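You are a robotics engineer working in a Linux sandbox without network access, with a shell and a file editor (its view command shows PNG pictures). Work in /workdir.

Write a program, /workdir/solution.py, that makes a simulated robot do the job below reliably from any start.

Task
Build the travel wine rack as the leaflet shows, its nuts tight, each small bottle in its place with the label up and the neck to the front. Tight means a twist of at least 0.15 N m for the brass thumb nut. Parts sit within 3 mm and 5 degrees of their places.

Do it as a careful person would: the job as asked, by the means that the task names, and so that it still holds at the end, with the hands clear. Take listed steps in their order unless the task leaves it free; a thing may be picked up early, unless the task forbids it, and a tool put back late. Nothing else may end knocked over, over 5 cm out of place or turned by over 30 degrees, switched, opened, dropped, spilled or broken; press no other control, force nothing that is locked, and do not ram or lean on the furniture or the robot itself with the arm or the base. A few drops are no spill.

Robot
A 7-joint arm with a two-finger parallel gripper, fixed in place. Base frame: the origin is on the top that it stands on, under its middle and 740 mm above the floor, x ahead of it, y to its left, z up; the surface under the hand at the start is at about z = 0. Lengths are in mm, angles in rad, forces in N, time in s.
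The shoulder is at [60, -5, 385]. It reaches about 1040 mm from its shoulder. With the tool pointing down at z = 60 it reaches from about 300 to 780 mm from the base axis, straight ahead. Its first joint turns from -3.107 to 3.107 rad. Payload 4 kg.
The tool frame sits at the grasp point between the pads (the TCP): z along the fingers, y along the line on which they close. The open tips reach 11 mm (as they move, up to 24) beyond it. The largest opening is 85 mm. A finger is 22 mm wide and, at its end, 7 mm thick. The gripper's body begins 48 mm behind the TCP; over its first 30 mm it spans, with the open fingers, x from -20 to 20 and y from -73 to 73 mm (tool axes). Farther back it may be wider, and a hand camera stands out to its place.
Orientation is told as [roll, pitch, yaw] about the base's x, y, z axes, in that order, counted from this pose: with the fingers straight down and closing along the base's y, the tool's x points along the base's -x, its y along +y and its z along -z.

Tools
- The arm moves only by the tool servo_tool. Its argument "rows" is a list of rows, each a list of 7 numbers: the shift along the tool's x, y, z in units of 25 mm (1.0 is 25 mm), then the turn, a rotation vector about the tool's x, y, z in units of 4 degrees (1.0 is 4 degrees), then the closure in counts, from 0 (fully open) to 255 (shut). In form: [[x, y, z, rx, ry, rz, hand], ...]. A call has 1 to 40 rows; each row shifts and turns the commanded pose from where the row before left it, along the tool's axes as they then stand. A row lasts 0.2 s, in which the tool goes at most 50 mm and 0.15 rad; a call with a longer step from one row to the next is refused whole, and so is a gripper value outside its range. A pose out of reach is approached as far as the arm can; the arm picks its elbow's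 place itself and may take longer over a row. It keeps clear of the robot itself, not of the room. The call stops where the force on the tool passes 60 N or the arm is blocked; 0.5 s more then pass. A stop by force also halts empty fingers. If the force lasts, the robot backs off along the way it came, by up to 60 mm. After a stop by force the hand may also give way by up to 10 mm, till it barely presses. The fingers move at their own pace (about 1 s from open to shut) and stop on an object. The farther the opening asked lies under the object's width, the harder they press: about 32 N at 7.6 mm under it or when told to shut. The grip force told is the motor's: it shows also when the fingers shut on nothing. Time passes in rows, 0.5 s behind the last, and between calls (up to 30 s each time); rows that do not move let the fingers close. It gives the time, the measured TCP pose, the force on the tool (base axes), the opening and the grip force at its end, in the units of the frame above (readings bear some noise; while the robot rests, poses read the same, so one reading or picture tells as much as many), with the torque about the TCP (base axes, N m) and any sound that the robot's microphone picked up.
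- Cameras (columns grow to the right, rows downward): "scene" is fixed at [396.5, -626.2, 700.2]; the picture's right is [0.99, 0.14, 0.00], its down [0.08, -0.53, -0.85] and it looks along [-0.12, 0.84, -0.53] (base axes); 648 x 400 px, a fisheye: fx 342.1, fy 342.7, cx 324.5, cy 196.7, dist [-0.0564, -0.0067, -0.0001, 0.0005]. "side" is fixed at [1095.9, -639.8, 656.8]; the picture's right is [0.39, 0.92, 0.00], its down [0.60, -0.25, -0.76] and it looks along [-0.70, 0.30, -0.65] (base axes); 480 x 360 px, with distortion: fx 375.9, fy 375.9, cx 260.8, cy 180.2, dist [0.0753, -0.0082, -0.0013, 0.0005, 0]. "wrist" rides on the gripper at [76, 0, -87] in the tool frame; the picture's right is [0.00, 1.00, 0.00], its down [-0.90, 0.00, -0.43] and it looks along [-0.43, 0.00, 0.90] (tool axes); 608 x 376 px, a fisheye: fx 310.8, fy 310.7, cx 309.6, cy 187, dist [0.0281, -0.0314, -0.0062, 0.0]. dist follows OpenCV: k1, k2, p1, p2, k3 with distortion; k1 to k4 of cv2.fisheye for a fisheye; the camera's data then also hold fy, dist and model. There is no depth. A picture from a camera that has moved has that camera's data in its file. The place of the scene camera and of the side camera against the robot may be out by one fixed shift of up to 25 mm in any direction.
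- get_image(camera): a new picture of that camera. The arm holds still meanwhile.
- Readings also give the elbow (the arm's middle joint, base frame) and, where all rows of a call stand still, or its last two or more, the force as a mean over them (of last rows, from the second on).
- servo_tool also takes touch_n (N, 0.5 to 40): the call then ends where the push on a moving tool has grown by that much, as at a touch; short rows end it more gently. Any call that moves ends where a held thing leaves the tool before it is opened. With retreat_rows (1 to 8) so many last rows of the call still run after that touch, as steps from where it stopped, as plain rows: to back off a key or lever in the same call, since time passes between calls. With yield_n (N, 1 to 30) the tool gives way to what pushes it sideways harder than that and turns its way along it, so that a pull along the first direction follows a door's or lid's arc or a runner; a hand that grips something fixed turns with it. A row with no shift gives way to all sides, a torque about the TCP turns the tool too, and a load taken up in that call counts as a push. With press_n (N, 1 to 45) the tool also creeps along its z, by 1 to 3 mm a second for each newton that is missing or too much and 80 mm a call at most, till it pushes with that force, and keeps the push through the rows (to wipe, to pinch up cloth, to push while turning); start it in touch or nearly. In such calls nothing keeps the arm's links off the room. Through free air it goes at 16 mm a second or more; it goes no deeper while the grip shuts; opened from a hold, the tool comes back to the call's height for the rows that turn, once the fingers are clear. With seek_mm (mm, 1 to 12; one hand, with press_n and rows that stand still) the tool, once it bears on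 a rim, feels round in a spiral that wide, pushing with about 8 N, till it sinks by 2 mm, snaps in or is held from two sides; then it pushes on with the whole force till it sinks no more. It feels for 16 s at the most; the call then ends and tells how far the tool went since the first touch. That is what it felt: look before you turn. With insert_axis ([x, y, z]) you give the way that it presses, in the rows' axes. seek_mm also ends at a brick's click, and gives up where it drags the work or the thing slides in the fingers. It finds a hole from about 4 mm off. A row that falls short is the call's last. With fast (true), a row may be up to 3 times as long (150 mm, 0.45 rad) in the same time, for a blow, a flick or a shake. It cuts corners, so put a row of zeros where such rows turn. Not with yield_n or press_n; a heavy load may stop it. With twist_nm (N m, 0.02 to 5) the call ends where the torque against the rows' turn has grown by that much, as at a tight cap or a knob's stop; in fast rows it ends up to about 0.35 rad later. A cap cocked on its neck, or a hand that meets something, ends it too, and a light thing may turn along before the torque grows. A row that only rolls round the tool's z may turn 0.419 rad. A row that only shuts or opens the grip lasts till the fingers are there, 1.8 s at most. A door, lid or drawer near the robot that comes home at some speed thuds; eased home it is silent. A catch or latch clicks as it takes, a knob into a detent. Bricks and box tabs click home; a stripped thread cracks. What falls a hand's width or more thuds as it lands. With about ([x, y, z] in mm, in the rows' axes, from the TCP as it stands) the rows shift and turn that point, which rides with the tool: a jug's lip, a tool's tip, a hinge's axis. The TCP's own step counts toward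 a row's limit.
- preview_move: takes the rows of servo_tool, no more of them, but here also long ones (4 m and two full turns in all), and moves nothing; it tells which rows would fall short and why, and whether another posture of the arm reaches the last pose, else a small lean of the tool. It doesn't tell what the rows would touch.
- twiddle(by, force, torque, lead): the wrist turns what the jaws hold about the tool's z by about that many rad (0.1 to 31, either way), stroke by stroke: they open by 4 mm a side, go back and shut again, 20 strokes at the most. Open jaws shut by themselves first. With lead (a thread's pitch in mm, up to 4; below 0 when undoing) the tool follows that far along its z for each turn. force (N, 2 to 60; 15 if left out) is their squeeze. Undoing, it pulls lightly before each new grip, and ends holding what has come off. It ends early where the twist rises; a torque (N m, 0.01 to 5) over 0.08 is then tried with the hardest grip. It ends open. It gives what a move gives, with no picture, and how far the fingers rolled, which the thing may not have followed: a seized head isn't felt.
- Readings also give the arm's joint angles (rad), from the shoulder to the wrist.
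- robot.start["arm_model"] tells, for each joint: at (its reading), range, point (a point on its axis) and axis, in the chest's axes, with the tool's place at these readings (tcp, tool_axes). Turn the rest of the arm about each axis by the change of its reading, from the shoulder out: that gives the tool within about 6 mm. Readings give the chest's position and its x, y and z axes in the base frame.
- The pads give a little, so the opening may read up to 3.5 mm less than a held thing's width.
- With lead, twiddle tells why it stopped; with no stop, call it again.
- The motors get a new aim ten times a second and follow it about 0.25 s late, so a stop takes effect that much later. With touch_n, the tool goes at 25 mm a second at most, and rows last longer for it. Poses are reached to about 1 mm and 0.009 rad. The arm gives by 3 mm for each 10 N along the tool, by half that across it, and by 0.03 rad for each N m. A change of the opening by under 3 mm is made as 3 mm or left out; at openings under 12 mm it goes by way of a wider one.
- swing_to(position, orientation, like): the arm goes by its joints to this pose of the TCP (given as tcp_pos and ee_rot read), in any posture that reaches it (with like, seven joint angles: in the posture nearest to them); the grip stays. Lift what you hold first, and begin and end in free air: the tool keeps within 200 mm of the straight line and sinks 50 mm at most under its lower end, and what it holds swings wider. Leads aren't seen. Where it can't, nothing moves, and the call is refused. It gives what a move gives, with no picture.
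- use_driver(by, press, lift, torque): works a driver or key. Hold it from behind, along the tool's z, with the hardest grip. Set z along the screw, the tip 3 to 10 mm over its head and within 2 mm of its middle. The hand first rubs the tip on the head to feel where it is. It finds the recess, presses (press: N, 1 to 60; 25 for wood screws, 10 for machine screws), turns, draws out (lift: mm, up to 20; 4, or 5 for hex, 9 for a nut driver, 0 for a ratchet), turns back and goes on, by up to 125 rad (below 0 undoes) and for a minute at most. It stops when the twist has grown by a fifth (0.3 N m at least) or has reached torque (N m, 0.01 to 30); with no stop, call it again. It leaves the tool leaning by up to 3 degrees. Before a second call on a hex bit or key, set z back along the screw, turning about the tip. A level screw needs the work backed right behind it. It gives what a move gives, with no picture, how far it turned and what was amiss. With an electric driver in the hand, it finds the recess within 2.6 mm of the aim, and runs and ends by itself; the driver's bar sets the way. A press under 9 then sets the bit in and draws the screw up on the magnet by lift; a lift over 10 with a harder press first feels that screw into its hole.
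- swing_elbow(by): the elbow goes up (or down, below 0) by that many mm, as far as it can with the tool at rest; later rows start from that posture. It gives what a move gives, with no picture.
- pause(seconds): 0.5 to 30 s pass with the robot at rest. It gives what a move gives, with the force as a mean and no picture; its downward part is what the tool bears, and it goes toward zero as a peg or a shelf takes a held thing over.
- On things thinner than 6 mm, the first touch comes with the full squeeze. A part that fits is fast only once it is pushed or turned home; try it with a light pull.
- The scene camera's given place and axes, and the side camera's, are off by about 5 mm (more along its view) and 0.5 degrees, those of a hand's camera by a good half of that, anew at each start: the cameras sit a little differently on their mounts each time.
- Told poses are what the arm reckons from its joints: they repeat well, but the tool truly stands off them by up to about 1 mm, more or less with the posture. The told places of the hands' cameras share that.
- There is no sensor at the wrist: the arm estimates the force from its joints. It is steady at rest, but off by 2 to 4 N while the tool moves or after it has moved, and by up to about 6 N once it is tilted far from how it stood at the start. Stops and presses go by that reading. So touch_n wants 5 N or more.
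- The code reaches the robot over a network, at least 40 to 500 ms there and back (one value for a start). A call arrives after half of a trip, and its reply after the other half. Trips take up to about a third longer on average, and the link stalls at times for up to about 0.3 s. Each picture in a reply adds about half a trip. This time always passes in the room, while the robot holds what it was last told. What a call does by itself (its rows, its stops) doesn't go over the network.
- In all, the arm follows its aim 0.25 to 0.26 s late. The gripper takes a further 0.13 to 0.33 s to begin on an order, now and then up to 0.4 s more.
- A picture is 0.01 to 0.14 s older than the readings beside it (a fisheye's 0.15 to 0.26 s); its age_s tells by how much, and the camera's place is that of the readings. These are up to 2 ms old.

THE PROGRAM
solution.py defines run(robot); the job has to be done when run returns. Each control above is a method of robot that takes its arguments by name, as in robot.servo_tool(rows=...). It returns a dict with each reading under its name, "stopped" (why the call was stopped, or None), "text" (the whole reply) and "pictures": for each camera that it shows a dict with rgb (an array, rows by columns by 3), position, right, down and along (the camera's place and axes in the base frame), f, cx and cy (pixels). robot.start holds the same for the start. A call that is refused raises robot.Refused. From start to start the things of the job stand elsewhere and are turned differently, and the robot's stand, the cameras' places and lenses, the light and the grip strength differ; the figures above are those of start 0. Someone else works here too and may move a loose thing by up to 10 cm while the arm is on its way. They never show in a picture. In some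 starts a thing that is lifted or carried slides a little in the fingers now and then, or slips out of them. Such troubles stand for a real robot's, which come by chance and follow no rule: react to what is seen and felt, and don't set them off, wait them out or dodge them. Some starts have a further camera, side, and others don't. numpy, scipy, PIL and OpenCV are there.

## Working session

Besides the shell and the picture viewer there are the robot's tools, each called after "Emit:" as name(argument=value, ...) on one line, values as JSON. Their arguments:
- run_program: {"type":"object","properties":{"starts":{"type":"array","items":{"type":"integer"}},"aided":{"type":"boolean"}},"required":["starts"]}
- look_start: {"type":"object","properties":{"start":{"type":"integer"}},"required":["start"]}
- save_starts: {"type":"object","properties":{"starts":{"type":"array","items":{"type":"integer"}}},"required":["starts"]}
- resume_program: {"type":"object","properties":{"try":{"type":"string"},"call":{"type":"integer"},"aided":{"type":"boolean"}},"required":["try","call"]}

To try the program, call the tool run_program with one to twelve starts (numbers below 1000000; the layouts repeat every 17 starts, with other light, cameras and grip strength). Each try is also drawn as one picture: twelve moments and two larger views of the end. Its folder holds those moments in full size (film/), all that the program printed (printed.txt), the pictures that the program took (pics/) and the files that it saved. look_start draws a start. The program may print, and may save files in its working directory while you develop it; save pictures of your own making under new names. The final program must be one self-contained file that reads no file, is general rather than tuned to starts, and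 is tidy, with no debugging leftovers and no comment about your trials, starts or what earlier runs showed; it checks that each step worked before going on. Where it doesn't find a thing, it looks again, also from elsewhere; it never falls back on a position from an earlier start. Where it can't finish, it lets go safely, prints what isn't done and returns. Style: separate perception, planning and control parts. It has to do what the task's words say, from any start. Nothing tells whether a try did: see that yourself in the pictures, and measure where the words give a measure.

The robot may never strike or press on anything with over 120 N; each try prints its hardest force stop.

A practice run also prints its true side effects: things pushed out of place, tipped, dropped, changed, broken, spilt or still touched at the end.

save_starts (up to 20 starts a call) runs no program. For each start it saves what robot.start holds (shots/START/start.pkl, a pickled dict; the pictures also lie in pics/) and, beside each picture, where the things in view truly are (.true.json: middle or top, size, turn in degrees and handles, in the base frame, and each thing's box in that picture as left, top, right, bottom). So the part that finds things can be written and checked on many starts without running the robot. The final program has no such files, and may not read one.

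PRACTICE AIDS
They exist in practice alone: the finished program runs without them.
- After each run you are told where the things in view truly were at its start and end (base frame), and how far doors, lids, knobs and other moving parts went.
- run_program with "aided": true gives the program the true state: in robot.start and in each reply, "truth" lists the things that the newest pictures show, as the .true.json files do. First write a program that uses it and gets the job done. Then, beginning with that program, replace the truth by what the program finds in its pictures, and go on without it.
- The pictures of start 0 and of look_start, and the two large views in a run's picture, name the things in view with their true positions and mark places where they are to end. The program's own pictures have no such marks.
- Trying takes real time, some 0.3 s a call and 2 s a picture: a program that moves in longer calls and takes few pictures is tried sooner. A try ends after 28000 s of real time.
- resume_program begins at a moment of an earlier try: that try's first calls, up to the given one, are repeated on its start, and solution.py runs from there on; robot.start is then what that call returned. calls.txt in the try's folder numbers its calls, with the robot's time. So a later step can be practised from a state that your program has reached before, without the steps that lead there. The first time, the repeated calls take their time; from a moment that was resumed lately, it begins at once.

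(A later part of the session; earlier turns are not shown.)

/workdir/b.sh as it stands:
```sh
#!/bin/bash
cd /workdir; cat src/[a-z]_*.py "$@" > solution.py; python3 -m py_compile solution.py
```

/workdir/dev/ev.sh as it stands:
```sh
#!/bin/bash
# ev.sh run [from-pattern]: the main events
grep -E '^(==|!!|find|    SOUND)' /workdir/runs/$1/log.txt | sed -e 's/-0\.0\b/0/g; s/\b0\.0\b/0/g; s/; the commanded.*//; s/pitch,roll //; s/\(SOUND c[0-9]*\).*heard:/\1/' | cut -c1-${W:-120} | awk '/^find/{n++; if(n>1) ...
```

```bash
cd /workdir && cat src/p_arm.py src/q_survey.py src/s_job.py
```

```text
# =============================================================================
# Control: the arm
# =============================================================================
OPEN, SHUT = 85.0, 0.0


class Arm:
    """Moves the hand, and keeps track of the pose that the robot was last told."""

    def __init__(self, robot):
        self.robot = robot
        self.closure = 0
        self.dither = np.random.default_rng(0)
        self._note(robot.start)
        self.aim = self.tool
        self.mount = self.tool.inverse @ told_camera(robot.start["pictures"]["wrist"])

    def _note(self, reply):
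        self.reply = reply
        self.tool = Pose(reply["tcp_pos"], Rotation.from_euler("xyz", reply["ee_rot"]).as_matrix() @ TOOL_DOWN)
        self.opening = reply["gripper_width"]
        self.force = np.array(reply["contact_force"], float)
        self.torque = np.array(reply["wrist_torque"], float)
        self.joints = reply["joint angles"]
        return reply

    def _use(self, tool, **arguments):
        try:
            return self._note(getattr(self.robot, tool)(**arguments))
        except self.robot.Refused as refusal:
            self.aim = self.tool
            raise Mishap(f"a call was refused: {refusal}") from None

    def call(self, tool, **arguments):
        """Uses a tool that leaves the hand wherever it sees fit."""
        reply = self._use(tool, **arguments)
        self.aim = self.tool
        return reply

    def seek(self):
        """Presses lightly downwards and feels round for a hole."""
        rows = [[0, 0, 0, 0, 0, 0, self.closure]] * 5
        self.call("servo_tool", rows=rows, press_n=8, seek_mm=4, insert_axis=(-UP @ self.aim.R).tolist())

    def _rows(self, poses):
        rows = []
        for pose in poses:
            step = self.aim.step_to(pose)
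            rows.append([*(step[:3] / 25).tolist(), *(step[3:] / np.radians(4)).tolist(), self.closure])
            self.aim = pose
        return rows

    def follow(self, poses, **how):
        """Runs through the poses, one a row; tells why it stopped, if it did."""
        step = self.aim.step_to(poses[0])
        count = int(max(np.linalg.norm(step[:3]) / 49, np.linalg.norm(step[3:]) / 0.148)) + 1
        poses = [self.aim.nudged(step * i / count) for i in range(1, count)] + poses
        rows = self._rows(poses)
        for first in range(0, len(rows), 40):
            stopped = self._use("servo_tool", rows=rows[first:first + 40], **how)["stopped"]
            if not stopped and np.linalg.norm(self.tool.p - poses[first:first + 40][-1].p) > 30:
                stopped = "the arm fell short"
            if stopped:
                self.aim = self.tool
                return stopped
        return None

    def error(self):
        """Where the tool is against its aim, in the base's axes."""
        return np.append(self.tool.p - self.aim.p, Rotation.from_matrix(self.tool.R @ self.aim.R.T).as_rotvec())

    def _adopt(self, error):
        self.aim = Pose(self.aim.p + error[:3], turn(error[3:]) @ self.aim.R)

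    def move(self, goal, step=45.0, rest=0, **how):
        return self.follow(path(self.aim, goal, self.joints[6], step) + [goal] * rest, **how)

    def straighten(self):
        """Raises an elbow that has swung out.  In free air, also turns back a wrist that has flipped over."""
        tool = self.tool
        if abs(wrap(self.joints[6] - wrist_roll(tool))) > 2.2 and tool.p[2] > CRUISE_Z - 5 and wrist_bend(tool) > 0:
            like = [azimuth(tool([0, 0, -WRIST_BACK])), self.joints[1], 0, self.joints[3], 0, wrist_bend(tool), wrist_roll(tool)]
            with suppress(Mishap):
                self.call("swing_to", position=self.reply["tcp_pos"], orientation=self.reply["ee_rot"], like=like)
        if elbow_swerve(self.reply["elbow"], tool) > 50:
            self.call("swing_elbow", by=300)

    def travel(self, *goals, rest=0):
        """A long move, with at most one long roll in it.  Rolling swings the elbow
        out, so the move is made in legs, and the arm is straightened between them."""
        self.straighten()
        poses = [pose for start, goal in zip((self.aim,) + goals, goals) for pose in path(start, goal, self.joints[6], 45.0)]
        while True:
            leg = list(takewhile(lambda pose: abs(wrap(wrist_roll(pose) - wrist_roll(poses[0]))) < 1.9, poses))
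            poses = poses[len(leg):]
            stopped = self.follow(leg + leg[-1:] * (0 if poses else rest))
            if stopped or not poses:
                return stopped
            self.straighten()

    def land(self, goal, within=0.25, yaw_within=0.0015, tries=14):
        """Comes to rest on a pose more finely than the motors' least step, by
        leaving it along the axes that are still out and coming back."""
        limits = np.array([within, within, 1.0, 0.005, 0.005, yaw_within])
        least = np.array([0.55, 0.55, 1.0, 0.005, 0.005, 0.005])
        self.move(goal, rest=4)
        for attempt in range(tries):
            error = self.error()
            out = np.abs(error) > limits * (1 + max(0, attempt - 6) / 8)
            if not out.any():
                break
            self._adopt(error * np.where(np.abs(error) > least, 0.7, 0.2) * out)
            away = out * self.dither.uniform(2, 4, 6) * self.dither.choice([-1, 1], 6)
            detour = Pose(goal.p + [away[0], away[1], abs(away[2])], turn(0.007 * away[3:]) @ goal.R)
            self.follow([detour] * 2 + [goal] * 5)
        return attempt

    def set_opening(self, width):
        self.closure = 255 if width <= 0 else int(np.clip(round((85.3 - width) / 0.335), 0, 255))

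    def grip(self, width):
        self.set_opening(width)
        self.follow([self.aim])

    def look(self):
        picture = self.robot.get_image(camera="wrist")["pictures"]["wrist"]
        return View(picture, self.tool, self.opening, self.mount)


# =============================================================================
# Control: moving about and looking round
# =============================================================================
HIGH_Z, NEAR_Z, CLOSE_Z, LOW_Z = 330.0, 255.0, 182.0, 115.0
AHEAD = np.array([450.0, 0.0, 0.0])


def unhindered(stopped):
    if stopped:
        raise Mishap(stopped)


class Surveyor:
    """Takes the hand about in free air and fills the scene from what it sees."""

    def __init__(self, arm, scene):
        self.arm, self.scene = arm, scene
        self.given_up = 0

    def go(self, goal, **how):
        unhindered(self.arm.move(goal, **how))

    def cruise(self, goal):
        """Goes up, across, and down to a pose, and rests there.  A steep hand crosses upright."""
        arm = self.arm
        height = max(cruising_height(self.scene), goal.p[2], arm.aim.p[2])
        rising, sinking = overhead(arm.aim, height), overhead(goal, height)[::-1]
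        unhindered(arm.travel(*rising, sinking[0]))
        unhindered(arm.travel(*sinking[1:], goal, rest=6))

    def look_from(self, goal):
        self.go(goal, rest=6)
        return self.arm.look()

    def look_round(self, place, height, rolls=(-2.35, -0.8, 0.8, 2.35)):
        poses = round_of_looks(place, height, rolls)[::-1 if wrist_roll(self.arm.aim) > 0 else 1]
        self.cruise(poses[0])
        views = [self.arm.look()]
        for pose in poses[1:]:
            unhindered(self.arm.travel(pose, rest=6))
            views.append(self.arm.look())
        return views

    def find_base(self):
        """Finds the base, learns on it how the camera sits, and finds its front."""
        arm, scene = self.arm, self.scene
        here = arm.tool.p
        for place in (here, (here + AHEAD) / 2, AHEAD, AHEAD + [0, -np.sign(here[1]) * 250, 0]):
            views = self.look_round(place, max(here[2], HIGH_Z))
            if scene.find_base(views, place):
                break
        else:
            raise Trouble("the base was not found")
        arm.mount = views[0].mount
        for _ in range(3):
            overview = self.look_round(scene.base.pose.p, HIGH_Z)
            if not scene.find_base(overview, scene.base.pose.p):
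                continue
            views = self.look_round(scene.base.pose.p, CLOSE_Z, (-2.4, -1.2, 0.0, 1.2, 2.4))
            for x in (-90, 90):
                unhindered(arm.travel(*round_of_looks(scene.base.pose([x, 0, 0]), CLOSE_Z, (x / 60,)), rest=6))
                views.append(arm.look())
            if scene.calibrate(views, scene.base.pose) and scene.calibrate(views, scene.base.pose):
                arm.mount = views[0].mount
                for view in overview:
                    view.remount(arm.mount)
                self.find_front()
                return overview
        raise Trouble("the base was not seen clearly")

    def find_front(self):
        scene = self.scene
        for x, y in ((0, 178), (50, 190), (-50, 165), (0, 200)):
            evidence = []
            for side in (-1, 1):
                self.cruise(viewpoint(scene.base.pose([x, side * y, 300]), scene.base.pose([x, 0, 0])))
                view = self.arm.look()
                if not scene.shows_base(view, 3.5):
                    self.sight_base()
                    break
                evidence.append(np.nan_to_num(strip_evidence(view, scene.base.pose)))
            if len(evidence) == 2 and max(evidence) > max(0.13, 2 * min(evidence)):
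                scene.base.pose = scene.base.pose @ Pose.flat(0, 0, 0, np.pi * np.argmax(evidence))
                return
        raise Trouble("the brass strip was not found")

    def sight_base(self):
        """Looks round the rack and fits the base anew; gives the views."""
        for height in (HIGH_Z - 30, HIGH_Z + 20, NEAR_Z):
            views = self.look_round(self.scene.base.pose.p, height)
            if self.scene.find_base_again(views):
                return views
        raise Trouble("the base was lost from sight")

    def find_kit(self, overview):
        scene = self.scene
        scene.find_parts(overview, scene.base.pose.p, 540, (BOTTLES, RAILS))
        places, scene.parts = clusters(scene.parts), []
        self.search(places, STANDING)
        scene.beds, scene.lanes = ([part.pose for part in scene.loose(kind)] for kind in (BOTTLES, RAILS))
        scene.pegs = [Part(PEGS, spacer.pose) for spacer in scene.loose(SPACERS)]
        scene.bench = bench_outline(scene.others())

    def inspect(self, parts):
        """Looks round the rack to see whether these fitted parts are in their places."""
        self.scene.inspect(parts, self.sight_base())

    def review(self, places):
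        """Forgets the loose parts round these places, and finds them anew."""
        scene = self.scene
        stale = [part for part in scene.parts
                 if not part.fitted and any(np.linalg.norm((part.pose.p - place)[:2]) < 170 for place in places)]
        scene.parts = [part for part in scene.parts if part not in stale]
        self.search(places + clusters(stale), (*STANDING, *FALLEN.values()))

    def search(self, places, kinds):
        """Looks round at these places, and then elsewhere for what has newly gone missing."""
        scene = self.scene
        for place in places:
            if scene.missing():
                self.find_parts(self.look_round(place, NEAR_Z), place, 240, kinds)
        known = sorted(scene.others(), key=lambda part: np.linalg.norm(part.pose.p - places[0]) if places else 0)
        for place in clusters(known, 110):
            if len(scene.missing()) > self.given_up:
                self.find_parts(self.look_round(place, HIGH_Z - 30, (-2.7, -1.6, -0.5, 0.5, 1.6, 2.7)), place, 320, kinds)
        self.given_up = len(scene.missing())

    def find_parts(self, views, place, half, kinds):
        """Adds what the views show.  What seems to have fallen has to bear a closer look."""
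        scene = self.scene
        scene.find_parts(views, place, half, kinds)
        for part in [part for part in scene.parts if part.fallen and part.views is views and part.kind.upright in ROUND]:
            scene.parts.remove(part)
            under = within_reach(hand([*part.pose.p[:2], LOW_Z], 0)).p * [1, 1, 0]
            height = LOW_Z if scene.base.clearance(under[None], 100) >= 100 else CLOSE_Z + 10
            scene.find_parts(self.look_round(part.pose.p, height), part.pose.p, 40, (part.kind.upright, part.kind))


# =============================================================================
# The job
# =============================================================================
TRIES = 6


class Builder:
    """Follows the leaflet, step by step."""

    def __init__(self, robot):
        self.arm, self.scene = Arm(robot), Scene()
        self.hands = Handler(self.arm, self.scene)
        self.steps = [("two lower rails", RAILS, rail_places(LOWER_Z)),
                      ("the lower bottles", BOTTLES, bottle_places(LOWER_ROW, LOWER_Z)),
                      ("four spacers", SPACERS, rod_places(SPACER_Z)),
                      ("two upper rails", RAILS, rail_places(UPPER_Z)),
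                      ("four nuts", NUTS, rod_places(NUT_Z)),
                      ("the upper bottles", BOTTLES, bottle_places(UPPER_ROW, UPPER_Z))]

    def survey(self):
        self.hands.find_kit(self.hands.find_base())

    def build(self):
        while self.steps:
            _, kind, places = self.steps[0]
            mishaps, shaken, checked = 0, False, False
            while not checked:
                try:
                    if shaken:
                        self.recover(places)
                    elif self.open_places(places):
                        self.advance(kind, self.open_places(places))
                    else:
                        self.check(places)
                        checked = True
                    shaken = False
                except Mishap as mishap:
                    print(f"Trying again: {mishap}.")
                    mishaps, shaken = mishaps + 1, True
                    if mishaps > TRIES:
                        raise
            self.steps.pop(0)

    def in_place(self, places):
        """The fitted parts at these places."""
        points = self.scene.base.pose([place.p for place in places.values()])
        return [part for part in self.scene.parts if part.fitted and np.linalg.norm(points - part.pose.p, axis=1).min() < 15]

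    def check(self, places):
        self.hands.inspect(self.in_place(places))
        if self.open_places(places):
            raise Mishap("a part is not in its place")

    def open_places(self, places):
        fitted = [part.pose.p for part in self.scene.parts if part.fitted and not part.slack]
        return {name: place for name, place in places.items()
                if all(np.linalg.norm(self.scene.base.pose(place.p) - point) > 10 for point in fitted)}

    def plan(self, kind, places):
        scene = self.scene
        goals = {name: scene.base.pose @ place for name, place in places.items()}
        if kind is BOTTLES:
            return plan_bottles(scene, goals)
        return cheapest(plan_move(scene, part, next(iter(goals.values()))) for part in scene.loose(kind))

    def clear_way(self, kind, places):
        """Where no part can be taken as it lies: frees a rail, stands up what has fallen, or makes room."""
        scene = self.scene
        shove = kind is RAILS and not scene.loose(ON_END) and plan_shove(scene, scene.base.pose @ next(iter(places.values())))
        if shove:
            return self.hands.shove(shove)
        for part in sorted(scene.parts, key=lambda part: (part.kind is not ON_END, part.kind.upright is not kind)):
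            move = part.fallen and plan_rescue(scene, part)
            if not move and part.kind.upright is kind and not part.fitted:
                move = plan_clearing(scene, part)
            if move:
                return self.hands.relocate(move)
        self.hands.given_up = 0
        raise Mishap(f"no {kind.name} can be brought to its place")

    def advance(self, kind, places):
        """Makes one move towards filling these places."""
        for part in self.scene.parts:
            if part.fitted and part.slack:
                return self.hands.tighten(part)
        move = None if self.scene.loose(ON_END) else self.plan(kind, places)
        if move is None:
            return self.clear_way(kind, places)
        if kind is BOTTLES and np.linalg.norm(move.goal.p - move.start.p) < 10:
            return self.hands.adjust(move)
        if move.goal.p[2] < SPACER_Z and kind is BOTTLES:
            return self.hands.relocate(move)
        move.place = self.scene.base.pose.inverse @ move.goal
        self.hands.take(move)
        fit = {RAILS: Handler.thread_rail, BOTTLES: Handler.cradle, SPACERS: Handler.thread_spacer, NUTS: Handler.perch}[kind]
        fit(self.hands, move.place)

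    def recover(self, places):
        """Frees the hand, and looks again where things may have changed."""
        scene, hands, move = self.scene, self.hands, self.hands.move
        lost_at = [self.arm.tool.p] if scene.held and not hands.holding() else []
        on_rack = move and move.part.fitted
        hands.free()
        self.arm.set_opening(OPEN)
        if on_rack:
            hands.inspect([part for part in self.in_place(places) if part.slack])
        elif lost_at and move.place and np.linalg.norm((scene.base.pose(move.place.p) - lost_at[0])[:2]) < 90:
            on_rack = hands.settle(move.part, move.place)
        if (scene.missing() or not on_rack) and not scene.loose(ON_END):
            hands.review(lost_at + [move.start.p] if move else [])


def run(robot):
    builder = Builder(robot)
    try:
        builder.survey()
        builder.build()
        print("The rack is built.")
    except Trouble as trouble:
        print(f"Stopped: {trouble}. Not done: {', '.join(step[0] for step in builder.steps)}.")
    finally:
        with suppress(Trouble):
            builder.hands.retire()
```

```bash
cd /workdir && cat src/r_handle.py; cat dev/dbg.py
```

```text
# =============================================================================
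# Control: taking, threading, laying down and screwing
# =============================================================================
TWIST, RIDE = 0.15, 0.4
RAIL_TRIES = [(0, 0, 0), (0, 0, 0), (0, 0, 0), (1.3, 0, 0), (-1.3, 0, 0), (0, 0.8, 0), (0, -0.8, 0),
              (0, 0, 0.006), (0, 0, -0.006), (0, 1.5, 0), (0, -1.5, 0)]
ROUND_TRIES = [(0, 0, 0), (2, 0, 0), (-2, 0, 0), (0, 0, 0), (0, 2, 0), (0, -2, 0)]


class Handler(Surveyor):
    """Moves one part at a time, watching and feeling how it goes."""

    def __init__(self, arm, scene):
        super().__init__(arm, scene)
        self.move = self.seen_hold = None

    def holding(self):
        return self.scene.held is not None and abs(self.arm.opening - self.move.grasp.width) < 3.6

    def feel(self, goal, step, touch_n):
        """Moves gently; tells whether something was touched."""
        stopped = self.arm.move(goal, step=step, touch_n=touch_n)
        if stopped and "force" not in stopped:
            raise Mishap(stopped)
        return bool(stopped)

    def sight(self, part, view, within):
        """Refits a part to a view; a loose one that is not there is forgotten."""
        swing = part.kind.swing
        fit = self.scene.fit(part, [view], [4, 4, 0.7, 1e-4, 1e-4, 4 * swing], [within, within, 0, 0, 0, within * swing / 2])
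        if fit.quality < IN_SIGHT:
            if not part.fitted:
                self.scene.parts.remove(part)
            raise Mishap(f"the {part} is not where it was")
        part.pose = fit.pose

    def reach(self, part, grasp):
        """Brings the open fingers down on either side of a part; they may stop a little short."""
        arm, short = self.arm, 0.0

        def tool():
            return (part.pose @ grasp.tool).shifted(short * UP)
        self.sight(part, arm.look(), 7)
        self.sight(part, self.look_from(backed(tool(), 45)), 3)
        if self.feel(tool(), 5, 7):
            short = max(arm.tool.p[2] - tool().p[2], 0) + 1
            if short > 7 or part.kind is BOTTLES:
                self.scene.snags.extend(grasp.tips(tool().shifted(-short * UP)))
                raise Mishap(f"the fingers met something beside the {part}")
        for _ in range(3):
            arm.land(tool(), 0.3, 0.003, 5)
            self.sight(part, arm.look(), 2)
            if np.abs(arm.tool.step_to(tool())[:2]).max() < 1.3:
                break

    def approach(self, move):
        self.move, move.part.pose = move, move.start
        self.arm.set_opening(move.grasp.opening)
        self.cruise(within_reach(stand_off(move.start @ move.grasp.tool)))
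        self.reach(move.part, move.grasp)
        move.start = move.part.pose

    def clasp(self, part):
        arm, scene = self.arm, self.scene
        scene.held, scene.hold, self.seen_hold = part, arm.tool.inverse @ part.pose, None
        arm.grip(SHUT)
        if not self.holding():
            scene.snags.extend(self.move.grasp.tips(arm.tool))
            raise Mishap(f"the fingers did not close on the {part}")

    def take(self, move):
        self.approach(move)
        self.clasp(move.part)
        self.sight_hold(self.look_from(self.arm.aim.shifted(40 * UP)))

    def sight_hold(self, view):
        """Refits the held part in the hand.  Of a round one, only a change in how it looks is trusted."""
        scene, part = self.scene, self.scene.held
        long = part.kind.upright not in ROUND
        fit = scene.fit_hold(view, [3 * long * (part.kind is not RAILS), 1, 6, 0, 0.05 * long, 0])
        if fit.quality < CLEAR:
            slid = scene.fit_hold(view, [12 * long, 1, 12, 0, 0.15 * long, 0])
            fit = slid if slid.quality > fit.quality + 0.1 * (fit.quality > IN_SIGHT) else fit
        if not self.holding() or fit.quality < (IN_SIGHT if long else FAINT):
            raise Mishap(f"the {part} has slipped")
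        if long:
            scene.hold = fit.pose
        elif self.seen_hold is None:
            self.seen_hold = fit.pose
        elif np.linalg.norm(fit.pose.p - self.seen_hold.p) > 1.5:
            scene.hold, self.seen_hold = fit.pose @ self.seen_hold.inverse @ scene.hold, fit.pose

    def carrying(self, place, z):
        """The tool pose that has the held part at this height over a place on the rack."""
        return self.scene.base.pose @ Pose([place.p[0], place.p[1], z], place.R) @ self.scene.hold.inverse

    def held_z(self):
        return self.arm.tool(self.scene.hold.p)[2]

    def hover(self, place, z):
        """Brings the held part over a place on the rack, and looks at both."""
        for within, least in ((2.5, IN_SIGHT), (4.5, FAINT)):
            if np.linalg.norm((self.carrying(place, z).p - self.arm.aim.p)[:2]) > 10:
                self.cruise(self.carrying(place, z))
            else:
                self.go(self.carrying(place, z), step=12, rest=6)
            view = self.arm.look()
            self.sight_hold(view)
            if self.scene.shows_base(view, within, least):
                return view
            self.sight_base()
        raise Mishap("the base is not seen clearly from over it")

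    def aims(self, place, tries):
        """Brings the held part to rest just over the rods' tips, try by try; gives each try's place."""
        for attempt, (x, y, yaw) in enumerate(tries):
            if attempt == 2:
                self.go(self.carrying(place, ROD_TOP + 28), step=12)
                self.sight_base()
            view = self.hover(place, ROD_TOP + 28)
            aim = place.shifted(0.6 * self.scene.rod_offset(view, place)) if self.scene.held.kind is NUTS else place
            aim = aim @ Pose.flat(x, y, 0, yaw)
            self.go(self.carrying(aim, ROD_TOP + 12))
            if not self.feel(self.carrying(aim, ROD_TOP + 4), 4, 7):
                self.arm.land(self.carrying(aim, ROD_TOP + 4), tries=6)
            yield aim
        raise Mishap(f"the {self.scene.held} does not go onto the rods")

    def find_rod(self, place):
        """Gets the held spacer or nut over the tip of its rod; gives the place where it did."""
        arm, scene, kind = self.arm, self.scene, self.scene.held.kind
        least, most = (1.1, 4.5) if kind is NUTS else (4.5, 20)
        for attempt, aim in enumerate(self.aims(place, ROUND_TRIES)):
            self.feel(self.carrying(aim, ROD_TOP - 8), 3, 6)
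            if -4 < ROD_TOP - self.held_z() < least and (kind is SPACERS or attempt >= 3):
                arm.seek()
                aim = Pose([*scene.base.pose.inverse(arm.tool(scene.hold.p))[:2], place.p[2]], place.R)
            if least < ROD_TOP - self.held_z() < most and np.linalg.norm(aim.p - place.p) < 5:
                return aim

    def seat(self, aim, push):
        """Slides the held part down the rods; tells whether it came to its place."""
        if not self.feel(self.carrying(aim, aim.p[2] + 5), 5, push):
            self.feel(self.carrying(aim, aim.p[2] - 4), 2, 6)
        return self.held_z() < aim.p[2] + 12

    def thread_spacer(self, place):
        for _ in range(3):
            aim = self.find_rod(place)
            for push in (14, 18, 22):
                if self.seat(aim, push):
                    return self.let_go(self.scene.base.pose @ place, True)
                self.go(self.carrying(aim, self.held_z() + 3), rest=3)
            self.go(self.carrying(aim, ROD_TOP + 28), step=8)
        raise Mishap("the spacer sticks on its rod")

    def thread_rail(self, place):
        """Eases the held rail down both rods.  It wedges soon after one end begins to lag, so it is watched."""
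        scene = self.scene
        for aim in self.aims(place, RAIL_TRIES):
            level = scene.hold
            for depth, push in ((5, 6), (10, 9), (18, 11)):
                self.feel(self.carrying(aim, ROD_TOP - depth), 3, push)
                self.sight_hold(self.look_from(self.arm.aim))
                if abs(level.step_to(scene.hold)[4]) > 0.026 or self.held_z() > ROD_TOP - depth + 3:
                    break
            else:
                if self.seat(aim, 14):
                    return self.let_go(scene.base.pose @ place, True)
                self.sight_hold(self.look_from(self.arm.aim))
            self.draw_off()

    def draw_off(self):
        """Levels the held rail about its higher end, and lifts it off the rods.  A wedged one is left on them."""
        now = self.scene.base.pose.inverse @ self.arm.tool @ self.scene.hold
        for z in (now(HOLES)[:, 2].max() + 1, max(now.p[2], ROD_TOP) + 12):
            if self.feel(self.carrying(Pose.flat(*now.p, now.yaw), z), 2, 9) or self.arm.force[2] < -10:
                self.arm.grip(self.move.grasp.opening)
                raise Mishap("the rail is wedged on the rods")

    def settle(self, part, place):
        """Tells whether a part that has left the hand over its place is now in it.
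        A rail that hangs askew on the rods is freed by pressing its higher end down."""
        scene = self.scene
        for _ in range(4):
            pose = scene.find_on_rods(part, place, self.sight_base())
            if pose is None:
                break
            if part.kind is not RAILS or pose(HOLES)[:, 2].max() < place.p[2] + 3:
                part.pose, part.fitted = pose if part.slack else scene.base.pose @ place, True
                scene.parts.append(part)
                break
            tool = pressing(pose)
            self.arm.set_opening(SHUT)
            self.cruise(tool.shifted(15 * UP))
            self.feel(tool.shifted(-12 * UP), 2, 20)
            self.go(tool.shifted(40 * UP), step=10)
            self.arm.set_opening(OPEN)
        return part.fitted

    def lay_down(self, goal, fitted):
        """Sets the held part down from just above its goal."""
        def tool(over):
            return goal.shifted(over * UP) @ self.scene.hold.inverse
        if self.feel(tool(9), 5, 9):
            raise Mishap(f"the {self.scene.held} met something on its way down")
        self.sight_hold(self.look_from(tool(9)))
        self.arm.land(tool(4), 0.3, 0.003, 5)
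        self.feel(tool(-4), 1, 5)
        self.let_go(goal, fitted)

    def cradle(self, place):
        self.hover(place, max(place.p[2] + 60, ROD_TOP + BOTTLE_R + 10))
        self.lay_down(self.scene.base.pose @ place, True)

    def adjust(self, move):
        """Lifts a bottle that lies a little off its place, and shifts it by that much."""
        correction = move.goal @ move.start.inverse
        self.take(move)
        self.lay_down(correction @ move.start, True)
        move.part.pose = move.goal

    def park(self, goal):
        self.cruise(goal.shifted(60 * UP) @ self.scene.hold.inverse)
        self.sight_hold(self.arm.look())
        self.lay_down(goal, False)

    def shove(self, move):
        """Slides the fingers onto a rail's end, past that of its neighbour, and draws it aside."""
        arm, aside = self.arm, move.goal.p - move.start.p
        self.approach(move)
        self.feel(arm.aim.shifted(-np.sign(move.grasp.tool.p[0]) * (END_GAP + END_HOLD) * move.start.R[:, 0]), 3, 7)
        self.clasp(move.part)
        self.feel(arm.aim.shifted(aside), 4, 9)
        self.let_go(arm.tool @ self.scene.hold, False)
        arm.set_opening(OPEN)
        self.review([move.start.p])

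    def relocate(self, move):
        """Takes a loose part to another place on the bench, where a fallen one may come to stand."""
        part = move.part
        self.take(move)
        self.park(move.goal)
        for kind in (part.kind.upright, ON_END) if part.fallen else ():
            standing = [pose for pose in restated(part.pose, part.kind, kind) if pose.R[2, 2] > 0.99]
            if standing and kind.upright is part.kind.upright:
                part.kind, part.pose, part.views, part.slack = kind, standing[0], (), kind is NUTS

    def let_go(self, pose, fitted):
        part = self.scene.held
        self.arm.grip(self.move.grasp.opening)
        part.pose, part.fitted, self.scene.held = pose, fitted, None
        self.go(backed(self.arm.aim, 30 if slant(self.arm.aim) < 0.7 else 60), step=10)

    def perch(self, place):
        """Leaves the held nut on the tip of its rod."""
        self.find_rod(place)
        self.let_go(self.scene.base.pose @ Pose([*place.p[:2], self.held_z()], place.R), True)

    def sight_nut(self, nut, views, slack):
        fit = self.scene.fit(nut, views, [*slack, 0, 0, 0], [*(1.5 * np.array(slack)), 0, 0, 0])
        if fit.quality < IN_SIGHT:
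            raise Mishap("a nut is not seen on its rod")
        nut.pose = fit.pose

    def twiddle_down(self, nut, grasp):
        """Lets the wrist run a nut down till its twist rises, or it has had its turns."""
        arm, left = self.arm, turning_left(nut, 1.5)
        while left > 0.5:
            reply = arm.call("twiddle", by=min(31, left), force=15, torque=TWIST, lead=THREAD_PITCH)
            if reply["stopped"] and "rose" not in reply["stopped"]:
                raise Mishap(reply["stopped"])
            left = 0 if reply["stopped"] else left - max(reply["fingers rolled"], 0.5)
            nut.pose.p[2] = max(NUT_Z, nut.pose.p[2] - THREAD_PITCH * reply["fingers rolled"] / (2 * np.pi))
            arm.land(hand(nut.pose(grasp.tool.p), lean_and_yaw(arm.tool)[1]), 0.5, 0.02, 4)

    def stroke(self, nut, grasp, yaws):
        """Turns a nut on with the hardest grip, and goes back open.  Tells whether
        it stood fast, which shows in that its corners force the jaws apart."""
        arm = self.arm
        heights = np.maximum(nut.pose.p[2] - THREAD_PITCH * (yaws[0] - np.array(yaws)) / (2 * np.pi), NUT_Z)
        arm.land(Pose.flat(*nut.pose.p, yaws[0]) @ grasp.tool, 0.5, 0.02, 4)
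        arm.grip(SHUT)
        if abs(arm.opening - grasp.width) > 3.6:
            raise Mishap("the fingers did not close on the nut")
        narrowest = arm.opening
        for end in range(2, len(yaws), 2):
            unhindered(arm.follow([Pose.flat(*nut.pose.p[:2], heights[i], yaws[i]) @ grasp.tool for i in (end - 1, end)]))
            narrowest = min(narrowest, arm.opening)
            fast = arm.opening > narrowest + RIDE
            if fast:
                break
        arm.grip(grasp.opening)
        nut.pose.p[2] = heights[end]
        views = [self.look_from(arm.aim)]
        unhindered(arm.follow([Pose.flat(*nut.pose.p, yaw) @ grasp.tool for yaw in yaws[end::-1] + 4 * yaws[:1]]))
        self.sight_nut(nut, views + [arm.look()], (0.7, 0.7, 0.2))
        return fast

    def stroke_down(self, nut, grasp, yaws):
        """Turns a nut on, stroke by stroke; tells whether it stood fast twice running."""
        fast = 0
        for _ in range(int(turning_left(nut, 3) / (yaws[0] - yaws[-2])) + 2):
            fast = fast + 1 if self.stroke(nut, grasp, yaws) else 0
            if fast == 2:
                return True
        return False

    def tighten(self, nut):
        """Runs a perched nut down its rod till it is tight."""
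        arm, scene = self.arm, self.scene
        grasp, yaws = plan_stroke(nut.pose.p)
        upright = grasp.cost == 0
        nut.pose = Pose.flat(*nut.pose.p, yaws[-1] if upright else yaws[0])
        self.move = Move(nut, nut.pose, grasp, nut.pose, 0)
        arm.set_opening(grasp.opening)
        self.cruise(within_reach(backed(Pose.flat(*nut.pose.p, yaws[-1] if upright else np.mean(yaws)) @ grasp.tool, 85)))
        self.reach(nut, grasp)
        if upright:
            self.twiddle_down(nut, grasp)
        tight = self.stroke_down(nut, grasp, yaws[len(yaws) // 2:] if upright else yaws)
        nut.pose.p[2] = max(nut.pose.p[2], NUT_Z)
        self.sight_nut(nut, [self.look_from(arm.aim)], (0.3, 0.3, 3))
        if not tight or nut.pose.p[2] > NUT_Z + 3:
            raise Mishap("a nut does not get tight")
        nut.pose = min((scene.base.pose @ place for place in rod_places(NUT_Z).values()),
                       key=lambda pose: np.linalg.norm(pose.p - nut.pose.p))
        nut.slack = False
        self.go(backed(arm.aim, 30), step=10)

    def put_back(self):
        """Sets the held part down by touch where it was taken."""
        arm, scene, start = self.arm, self.scene, self.move.start
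        self.cruise(start.shifted(60 * UP) @ scene.hold.inverse)
        with suppress(Mishap):
            self.sight_hold(arm.look())
        self.feel(start.shifted(-4 * UP) @ scene.hold.inverse, 2, 6)
        self.let_go(start, False)

    def free(self):
        """Empties the hand and backs it off, whatever it was doing."""
        arm, scene = self.arm, self.scene
        if self.holding():
            return self.put_back()
        if scene.held:
            scene.parts.remove(scene.held)
            scene.held = None
        if self.move and arm.aim.p[2] < CRUISE_Z - 30:
            arm.grip(self.move.grasp.opening)
            self.go(within_reach(backed(arm.aim, 40)), step=10)

    def retire(self):
        """Leaves the hand open, empty and clear of everything."""
        with suppress(Trouble):
            self.free()
        if self.holding():
            with suppress(Trouble):
                self.feel(Pose([*self.arm.aim.p[:2], 20], self.arm.aim.R), 3, 6)
            self.arm.grip(self.move.grasp.opening)
        self.arm.move(aloft(self.arm.aim, max(HIGH_Z - 30, self.arm.aim.p[2])), step=20)


import json, pickle, os, sys, copy, glob
np.set_printoptions(precision=2,suppress=True,linewidth=200)
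def ps(p): return np.concatenate([p.p,np.degrees(Rotation.from_matrix(p.R).as_euler('xyz'))])
def fm(a,n=1): return '['+' '.join('%.*f'%(n,x) for x in a)+']'
NL=[0]; NC=[0]; LOG=open('log.txt','w',buffering=1)
def log(*a): print(*a,file=LOG)
_look=Arm.look
def _dlook(a):
    v=_look(a); NL[0]+=1; NC[0]+=1
    with open('looks.txt','a') as f: f.write(json.dumps(dict(tool=[v.tool.p.tolist(),v.tool.R.tolist()],opening=v.opening,mount=[v.mount.p.tolist(),v.mount.R.tolist()],t=a.reply['t']))+'\n')
    return v
Arm.look=_dlook
def show(a,tag=''):
    l=a.reply; log('   ',tag,'c%d t%.0f'%(NC[0],l['t']),fm(l['tcp_pos']),'e',fm(a.error()*[1,1,1,57.3,57.3,57.3]),'F',fm(l['contact_force']),'T',fm(l['wrist_torque'],2),'w',l['gripper_width'],'g%.0f'%l['grip_force'],'el%.0f'%elbow_swerve(l['elbow'],a.tool),'J',fm(np.array(a.joints)[[2,6]],2),'%.2f'%wrist_roll(a.tool),(l.get('stopped') or '').replace('stopped in row','r').replace('the force on the tool changed by as much as was asked','touch').split('; the commanded')[0][:160])
_note=Arm._note
def _dnote(a,r):
    NC[0]+=1; x=_note(a,r); t=r.get('text','')
    for w in ('thud','click','crack','heard','sound'):
        if w in t: log('    SOUND c%d'%NC[0],t[max(0,t.index(w)-60):t.index(w)+80].replace('\n',' ')); break
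    return x
Arm._note=_dnote; NC[0]=-1
_follow=Arm.follow
def _dfollow(a,poses,**how):
    r=_follow(a,poses,**how); OP.append((a.opening,a.torque[2]))
    if r or how or np.abs(a.error()[:3]).max()>25: show(a,'>'+','.join('%s'%k[:2] for k in how))
    return r
Arm.follow=_dfollow
def wrapm(cls,name,before=None,after=None):
    f=getattr(cls,name)
    def g(s,*a,**k):
        if before: before(s,*a,**k)
        r=f(s,*a,**k)
        if after: after(s,r,*a,**k)
        return r
    setattr(cls,name,g)
QUIET=[0]; ALL=[0]; OP=[]
wrapm(Arm,'grip',after=lambda a,r,w:QUIET[0] or show(a,'grip%d'%w))
wrapm(Arm,'land',after=lambda a,r,*x,**k:show(a,'land%d'%r))
wrapm(Arm,'call',after=lambda a,r,t,**k:show(a,t+' %s'%r.get('fingers rolled','')))
_fit=Scene.fit
def _dfit(s,part,views,slack,search=None):
    f=_fit(s,part,views,slack,search)
    if len(views)<=2 or f.quality>.66 and not part.fallen or ALL[0]: log('  L%d'%(NL[0]-1),'',part,fm(ps(part.pose.inverse@f.pose)),'q%.2f'%f.quality,' '.join('%s%.1f'%(k,v) for k,v in sorted(f.shares.items())))
    return f
Scene.fit=_dfit
wrapm(Scene,'fit_hold',after=lambda s,f,v,x:log('  L%d'%(NL[0]-1),'HELD',s.held,fm(ps(s.hold.inverse@f.pose)),'q%.2f'%f.quality))
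wrapm(Scene,'calibrate',after=lambda s,r,v,p:log('calib',r,fm(v[0].mount.p),fm(ps(s.base.pose)) if s.base else ''))
wrapm(Scene,'find_parts',after=lambda s,r,v,c,*x:log('find L%d'%(NL[0]-len(v)),fm(c,0),'missing',' '.join(c or k.name for k,c in s.missing()),'|',' '.join('%s %s q%.2f'%(p,fm(ps(p.pose),0),getattr(p,'q',0)) for p in s.parts if p.fallen)))
wrapm(Scene,'_try_guess',after=lambda s,r,p:setattr(p,'q',r))
wrapm(Handler,'approach',before=lambda s,m:log('== TAKE',m.part,fm(ps(m.start)),'to',fm(ps(s.scene.base.pose.inverse@m.goal)),'pitch,roll',fm(np.degrees(np.arcsin(m.grasp.tool.R[2,:2]))),'c%d'%NC[0]))
wrapm(Handler,'feel',after=lambda s,r,*a:s.scene.held and log('      z %.1f'%s.held_z()))
wrapm(Handler,'stroke',before=lambda *a:(QUIET.__setitem__(0,1),OP.clear()),after=lambda s,r,n,g,y:(QUIET.__setitem__(0,0),log('   stroke c%d t%.0f z%.1f'%(NC[0],s.arm.reply['t'],n.pose.p[2]),r,' '.join('%.1f/%.2f'%o for o in OP if o[0]<25))))
wrapm(Handler,'tighten',before=lambda s,n:log('== TIGHTEN',fm(n.pose.p),'lean %.2f'%plan_stroke(n.pose.p)[0].cost,len(plan_stroke(n.pose.p)[1]),'c%d'%NC[0]))
wrapm(Surveyor,'inspect',before=lambda s,p:log('== INSPECT c%d'%NC[0]))
wrapm(Scene,'rod_offset',after=lambda s,r,v,p:log('  stub',fm(r@s.base.pose.R.T@v.tool.R)))
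wrapm(Scene,'inspect',before=lambda *a:ALL.__setitem__(0,1),after=lambda *a:ALL.__setitem__(0,0))
_mi=Trouble.__init__
def _dmi(e,*a): log('!! MISHAP c%d'%NC[0],*a); _mi(e,*a)
Trouble.__init__=_dmi
KINDS={k.name:k for k in (BASE,ON_END,*STANDING,*FALLEN.values())}
def _dump(b,*a):
    sc=b.scene; P=lambda p:(p.p,p.R); a=b.arm
    pickle.dump(dict(base=P(sc.base.pose),parts=[(p.kind.name,P(p.pose),p.colour,(p.fitted,p.slack),[(v.rgb,P(v.tool),v.opening) for v in p.views] if p.kind is NUTS and not p.fitted else []) for p in sc.parts],beds=[P(p) for p in sc.beds],lanes=[P(p) for p in sc.lanes],bench=sc.bench,pegs=[P(p.pose) for p in sc.pegs],mount=P(a.mount),aim=P(a.aim),closure=a.closure,steps=len(b.steps),pic={k:v for k,v in PIC.items() if k!='rgb'}),open('ck%04d.pkl'%NC[0],'wb'))
wrapm(Builder,'advance',before=_dump)
PIC={}
_run=run
def run(robot):
    ck=open('/workdir/dev/resume').read().strip() if os.path.exists('/workdir/dev/resume') else ''
    if not ck: PIC.update(robot.start['pictures']['wrist']); return _run(robot)
    d=pickle.load(open('/workdir/runs/'+ck,'rb')); NC[0]=int(ck[-8:-4])-1; PIC.update(d['pic'])
    robot.start['pictures']={'wrist':d['pic']}
    def survey(b):
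        sc,a=b.scene,b.arm; sc.base=Part(BASE,Pose(*d['base'])); sc.beds=[Pose(*p) for p in d['beds']]; sc.lanes=[Pose(*p) for p in d.get('lanes',[])]; sc.bench=d.get("bench"); sc.pegs=[Part(PEGS,Pose(*p)) for p in d.get("pegs",[])]; a.mount=Pose(*d['mount']); a.aim=Pose(*d['aim']); a.closure=d['closure']
        for k,p,c,f,vs in d['parts']:
            sc.parts.append(Part(KINDS[k],Pose(*p),c,[View(dict(d['pic'],rgb=r),Pose(*t),o,a.mount) for r,t,o in vs])); sc.parts[-1].fitted,sc.parts[-1].slack=f if isinstance(f,tuple) else (f,k=='nut')
        b.steps=b.steps[-d['steps']:]
        if sc.bench is None: sc.bench=bench_outline(sc.others()+[Part(BOTTLES,p) for p in sc.beds])
    Builder.survey=survey
    _run(robot)
```

```bash
cd /workdir && cat dev/plan3.py; cat dev/plan.py | head -60; echo 031_start228/ck0584.pkl > dev/resume; ./b.sh dev/dbg.py
```

```text
exec(open('/workdir/dev/dv.py').read())
# Monte Carlo of fallen parts; args: kinds layouts...
Arm=lambda r:None
def deg(t): return '%.0f%s/w%.0f'%(np.degrees(slant(t)),'h' if t.R[2,0]>0 else 'l',beyond(sc.bench,stand_off(t)([0,0,-WRIST_BACK])))
for s in ([int(a) for a in sys.argv[2:]] or range(17)):
    rng=np.random.default_rng(s)
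    sc=Scene(); sc.base,sc.parts=layout(s); sc.beds=[b.pose for b in sc.loose(BOTTLES)]; sc.lanes=[b.pose for b in sc.loose(RAILS)]; sc.bench=bench_outline(sc.others())
    homes={k:[p.pose for p in sc.loose(k)] for k in ROUND}
    b=Builder(None); b.scene=sc
    for name,kind,places in b.steps[:5]:
        while b.open_places(places):
            if kind in ROUND and kind.name[0] in sys.argv[1] and len(b.open_places(places))==1:
                p=sc.loose(kind)[0]; keep={q:q.pose for q in sc.parts}
                for i in range(3):
                    p.kind=FALLEN[kind]
                    while 1:
                        p.pose=Pose.flat(*(homes[kind][rng.integers(4)].p[:2]+rng.normal(0,35,2)),5+p.kind.rest,rng.uniform(0,6.28))@tilted(rng.choice([0,0,-50,35]) if kind is NUTS else 0,0)
                        if has_room(sc,p,p.pose,0) and (i==0 or not has_room(sc,p,p.pose,8)): break
                    t=time.time(); o=[]
                    for _ in range(6):
                        m=plan_rescue(sc,p)
                        if m:
                            o.append('%s > %s %s |'%(deg(m.start@m.grasp.tool),m.goal.p[:2].round(),deg(m.goal@m.grasp.tool))); p.pose=m.goal
                            if (p.pose@p.kind.inside).R[2,2]>.99: break
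                            continue
                        m=plan_clearing(sc,p)
                        if not m: o.append('NONE '+' '.join(str(q) for q in sc.others(p) if q.clearance(p.pose(p.kind.skin),25)<25)); break
                        o.append('clear %s;'%m.part); m.part.pose=m.goal
                    print(s,kind.name,ps(p.pose)[[0,1,4,5]].round(),'%.0fs'%(time.time()-t),*o,flush=True)
                    for q in keep: q.pose=keep[q]
                p.kind=kind
            m=b.plan(kind,b.open_places(places))
            pl=sc.base.pose.inverse@m.goal; m.part.pose=m.goal; m.part.fitted=pl.p[2]>40 or kind is not BOTTLES; m.part.slack=False
exec(open('/workdir/dev/dv.py').read())
class R: pass
for s in ([int(a) for a in sys.argv[1:]] or range(17)):
    sc=Scene(); sc.base,sc.parts=layout(s); sc.beds=[b.pose for b in sc.loose(BOTTLES)]; sc.bench=bench_outline(sc.others())
    Arm=lambda r:None
    b=Builder(None); b.scene=sc; o=[]; t=time.time(); wx=1e9
    for name,kind,places in b.steps:
        o.append('|')
        while b.open_places(places):
            m=b.plan(kind,b.open_places(places))
            if m is None: o.append('FAIL'); break
            pl=sc.base.pose.inverse@m.goal; m.part.pose=m.goal; m.part.fitted=pl.p[2]>40 or kind is not BOTTLES; m.part.slack=False
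            for p in (m.start,m.goal): wx=min(wx,(p@m.grasp.tool)([0,0,-WRIST_BACK])[0]-min(q.p[0] for q in sc.beds))
            o.append((m.part.colour or '')[:1]+('%.0f'%np.degrees(np.arccos(-m.grasp.tool.R[2,2])))+('p' if not m.part.fitted else '')+('*%.0f'%np.degrees(plan_stroke(m.goal.p)[0].cost) if kind is NUTS and plan_stroke(m.goal.p)[0].cost else ''))
    print(s,' '.join(o),'wx %.0f'%wx,'%.0fs'%(time.time()-t),flush=True)
```

Emit:
resume_program(try="031_start228", call=584, aided=true)

```text
start 228: the program ran to its end; ended at 3085 s after 540 calls; force stops 0; side effects: none; picture: runs/033_start228/film.png
truly, at the start (base frame, mm): marble rack base middle [470.0, -250.0, 68.0], turned 52.0 degrees; small green-labelled bottle middle [48.0, -286.0, 30.0], turned -179.0 degrees; small red-labelled bottle middle [122.0, -281.0, 30.0], turned 1.0 degrees; small blue-labelled bottle middle [196.0, -284.0, 30.0], turned -179.0 degrees; walnut rail middle [152.0, -419.0, 20.0], turned 1.0 degrees; brass spacer middle [261.0, -211.0, 31.0], turned 1.0 degrees; walnut rail middle [153.0, -473.0, 20.0], turned 1.0 degrees; brass spacer middle [261.0, -261.0, 31.0], turned 1.0 degrees; small white-labelled bottle middle [883.0, -270.0, 30.0], turned 0.0 degrees; small purple-labelled bottle middle [809.0, -274.0, 30.0], turned 180.0 degrees; small yellow-labelled bottle middle [735.0, -270.0, 30.0], turned 0.0 degrees; walnut rail middle [781.0, -409.0, 20.0], turned 0.0 degrees; brass spacer middle [669.0, -202.0, 31.0], turned 0.0 degrees; walnut rail middle [781.0, -463.0, 20.0], turned 0.0 degrees; brass spacer middle [669.0, -252.0, 31.0], turned 0.0 degrees; brass thumb nut middle [262.0, -311.0, 16.0], turned 1.0 degrees
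truly, at the end (base frame, mm): marble rack base middle [470.0, -250.0, 68.0], turned 52.0 degrees; small green-labelled bottle middle [499.0, -273.0, 141.0], turned -128.0 degrees; small red-labelled bottle middle [458.0, -328.0, 59.0], turned -128.0 degrees; small blue-labelled bottle middle [542.0, -221.0, 59.0], turned -128.0 degrees; walnut rail middle [501.0, -275.0, 31.0], turned 52.0 degrees; brass spacer middle [512.0, -133.0, 72.0], turned 83.0 degrees; walnut rail middle [439.0, -226.0, 31.0], turned 52.0 degrees; brass spacer middle [575.0, -182.0, 72.0], turned 88.0 degrees; small white-labelled bottle middle [500.0, -274.0, 59.0], turned -129.0 degrees; small purple-labelled bottle middle [542.0, -220.0, 141.0], turned -128.0 degrees; small yellow-labelled bottle middle [457.0, -327.0, 141.0], turned -128.0 degrees; walnut rail middle [438.0, -226.0, 113.0], turned -128.0 degrees; brass spacer middle [429.0, -367.0, 72.0], turned -16.0 degrees; walnut rail middle [502.0, -275.0, 113.0], turned 52.0 degrees; brass spacer middle [366.0, -318.0, 72.0], turned -16.0 degrees; brass thumb nut middle [511.0, -133.0, 139.0], turned -155.0 degrees
The rack is built.
```

```bash
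cd /workdir; dev/ev.sh 033_start228 | head -30; echo 031_start229/ck1091.pkl > dev/resume
```

```text
== TAKE fallen rail [784.1 -459.8 12.8 -0.7 -0.3 0.7] to [-30.6 -305.1 134.7 106.0 89.9 144.1] [42.0 0] c584
== TAKE upended rail [691.4 -463.1 135.0 0 0 179.9] to [67.0 -342.4 19.4 -16.0 -89.9 -35.9] [-42.0 0] c613
== TAKE rail [781.4 -409.5 5.0 0 0 180.0] to [0 -40.0 98.0 0 0 180.0] [24.0 0] c646
== INSPECT c684
== TAKE nut [669.1 -302.6 5.0 0 0 180.0] to [-118.0 -40.0 128.0 0 0 0] [0 0] c695
== TIGHTEN [428.3 -368.0 133.8] lean 0.00 20 c743
== TAKE nut [669.2 -352.5 5.0 0 0 -150.0] to [-118.0 40.0 128.0 0 0 0] [0 0] c782
== TIGHTEN [366.0 -318.5 133.2] lean 0.00 20 c821
== TAKE nut [263.3 -361.6 5.0 0 0 -180.0] to [118.0 -40.0 128.0 0 0 180.0] [0 0] c865
== TIGHTEN [575.1 -182.9 134.4] lean 0.00 20 c893
== TAKE nut [262.5 -311.5 5.0 0 0 15.0] to [118.0 40.0 128.0 0 0 180.0] [0 0] c933
== TIGHTEN [512.3 -133.3 134.5] lean 0.00 20 c964
== INSPECT c1007
== TAKE green bottle [47.5 -285.9 29.5 0 0 -89.0] to [0 -37.0 140.5 0 0 -90.0] [0 0] c1020
== TAKE yellow bottle [121.7 -282.2 29.5 0 0 90.8] to [-68.0 -37.0 140.5 0 0 -90.0] [-11.9 -6.0] c1050
== TAKE purple bottle [195.8 -277.8 29.5 0 0 91.0] to [68.0 -37.0 140.5 0 0 -90.0] [0 0] c1085
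== INSPECT c1110
```

Emit:
resume_program(try="031_start229", call=1091, aided=true)

```text
start 229: the program ran to its end; ended at 2964 s after 269 calls; force stops 0; side effects: none; picture: runs/034_start229/film.png
truly, at the start (base frame, mm): marble rack base middle [365.0, -177.0, 68.0], turned -20.0 degrees; small green-labelled bottle middle [-81.0, -284.0, 30.0], turned -174.0 degrees; small red-labelled bottle middle [-7.0, -272.0, 30.0], turned 6.0 degrees; small blue-labelled bottle middle [67.0, -268.0, 30.0], turned -174.0 degrees; walnut rail middle [36.0, -420.0, 20.0], turned 3.0 degrees; brass spacer middle [124.0, -189.0, 31.0], turned 6.0 degrees; walnut rail middle [42.0, -461.0, 20.0], turned 6.0 degrees; brass spacer middle [130.0, -238.0, 31.0], turned 6.0 degrees; small white-labelled bottle middle [783.0, -270.0, 30.0], turned 0.0 degrees; small purple-labelled bottle middle [709.0, -274.0, 30.0], turned -180.0 degrees; small yellow-labelled bottle middle [635.0, -270.0, 30.0], turned 0.0 degrees; walnut rail middle [681.0, -409.0, 20.0], turned 0.0 degrees; brass spacer middle [569.0, -202.0, 31.0], turned 0.0 degrees; walnut rail middle [681.0, -463.0, 20.0], turned 0.0 degrees; brass spacer middle [569.0, -252.0, 31.0], turned 0.0 degrees; brass thumb nut middle [135.0, -288.0, 16.0], turned 6.0 degrees
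truly, at the end (base frame, mm): marble rack base middle [364.0, -181.0, 68.0], turned -21.0 degrees; small green-labelled bottle middle [351.0, -216.0, 141.0], turned 159.0 degrees; small red-labelled bottle middle [288.0, -190.0, 59.0], turned 159.0 degrees; small blue-labelled bottle middle [415.0, -238.0, 59.0], turned 159.0 degrees; walnut rail middle [350.0, -219.0, 31.0], turned 159.0 degrees; brass spacer middle [489.0, -187.0, 72.0], turned 42.0 degrees; walnut rail middle [379.0, -143.0, 31.0], turned 159.0 degrees; brass spacer middle [460.0, -261.0, 72.0], turned 41.0 degrees; small white-labelled bottle middle [352.0, -213.0, 59.0], turned 159.0 degrees; small purple-labelled bottle middle [415.0, -241.0, 141.0], turned 159.0 degrees; small yellow-labelled bottle middle [288.0, -191.0, 141.0], turned 159.0 degrees; walnut rail middle [379.0, -143.0, 113.0], turned 159.0 degrees; brass spacer middle [269.0, -100.0, 72.0], turned -13.0 degrees; walnut rail middle [350.0, -218.0, 113.0], turned 159.0 degrees; brass spacer middle [241.0, -175.0, 72.0], turned -15.0 degrees; brass thumb nut middle [460.0, -261.0, 139.0], turned 120.0 degrees
Trying again: the fingers met something beside the fallen nut.
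The rack is built.
```

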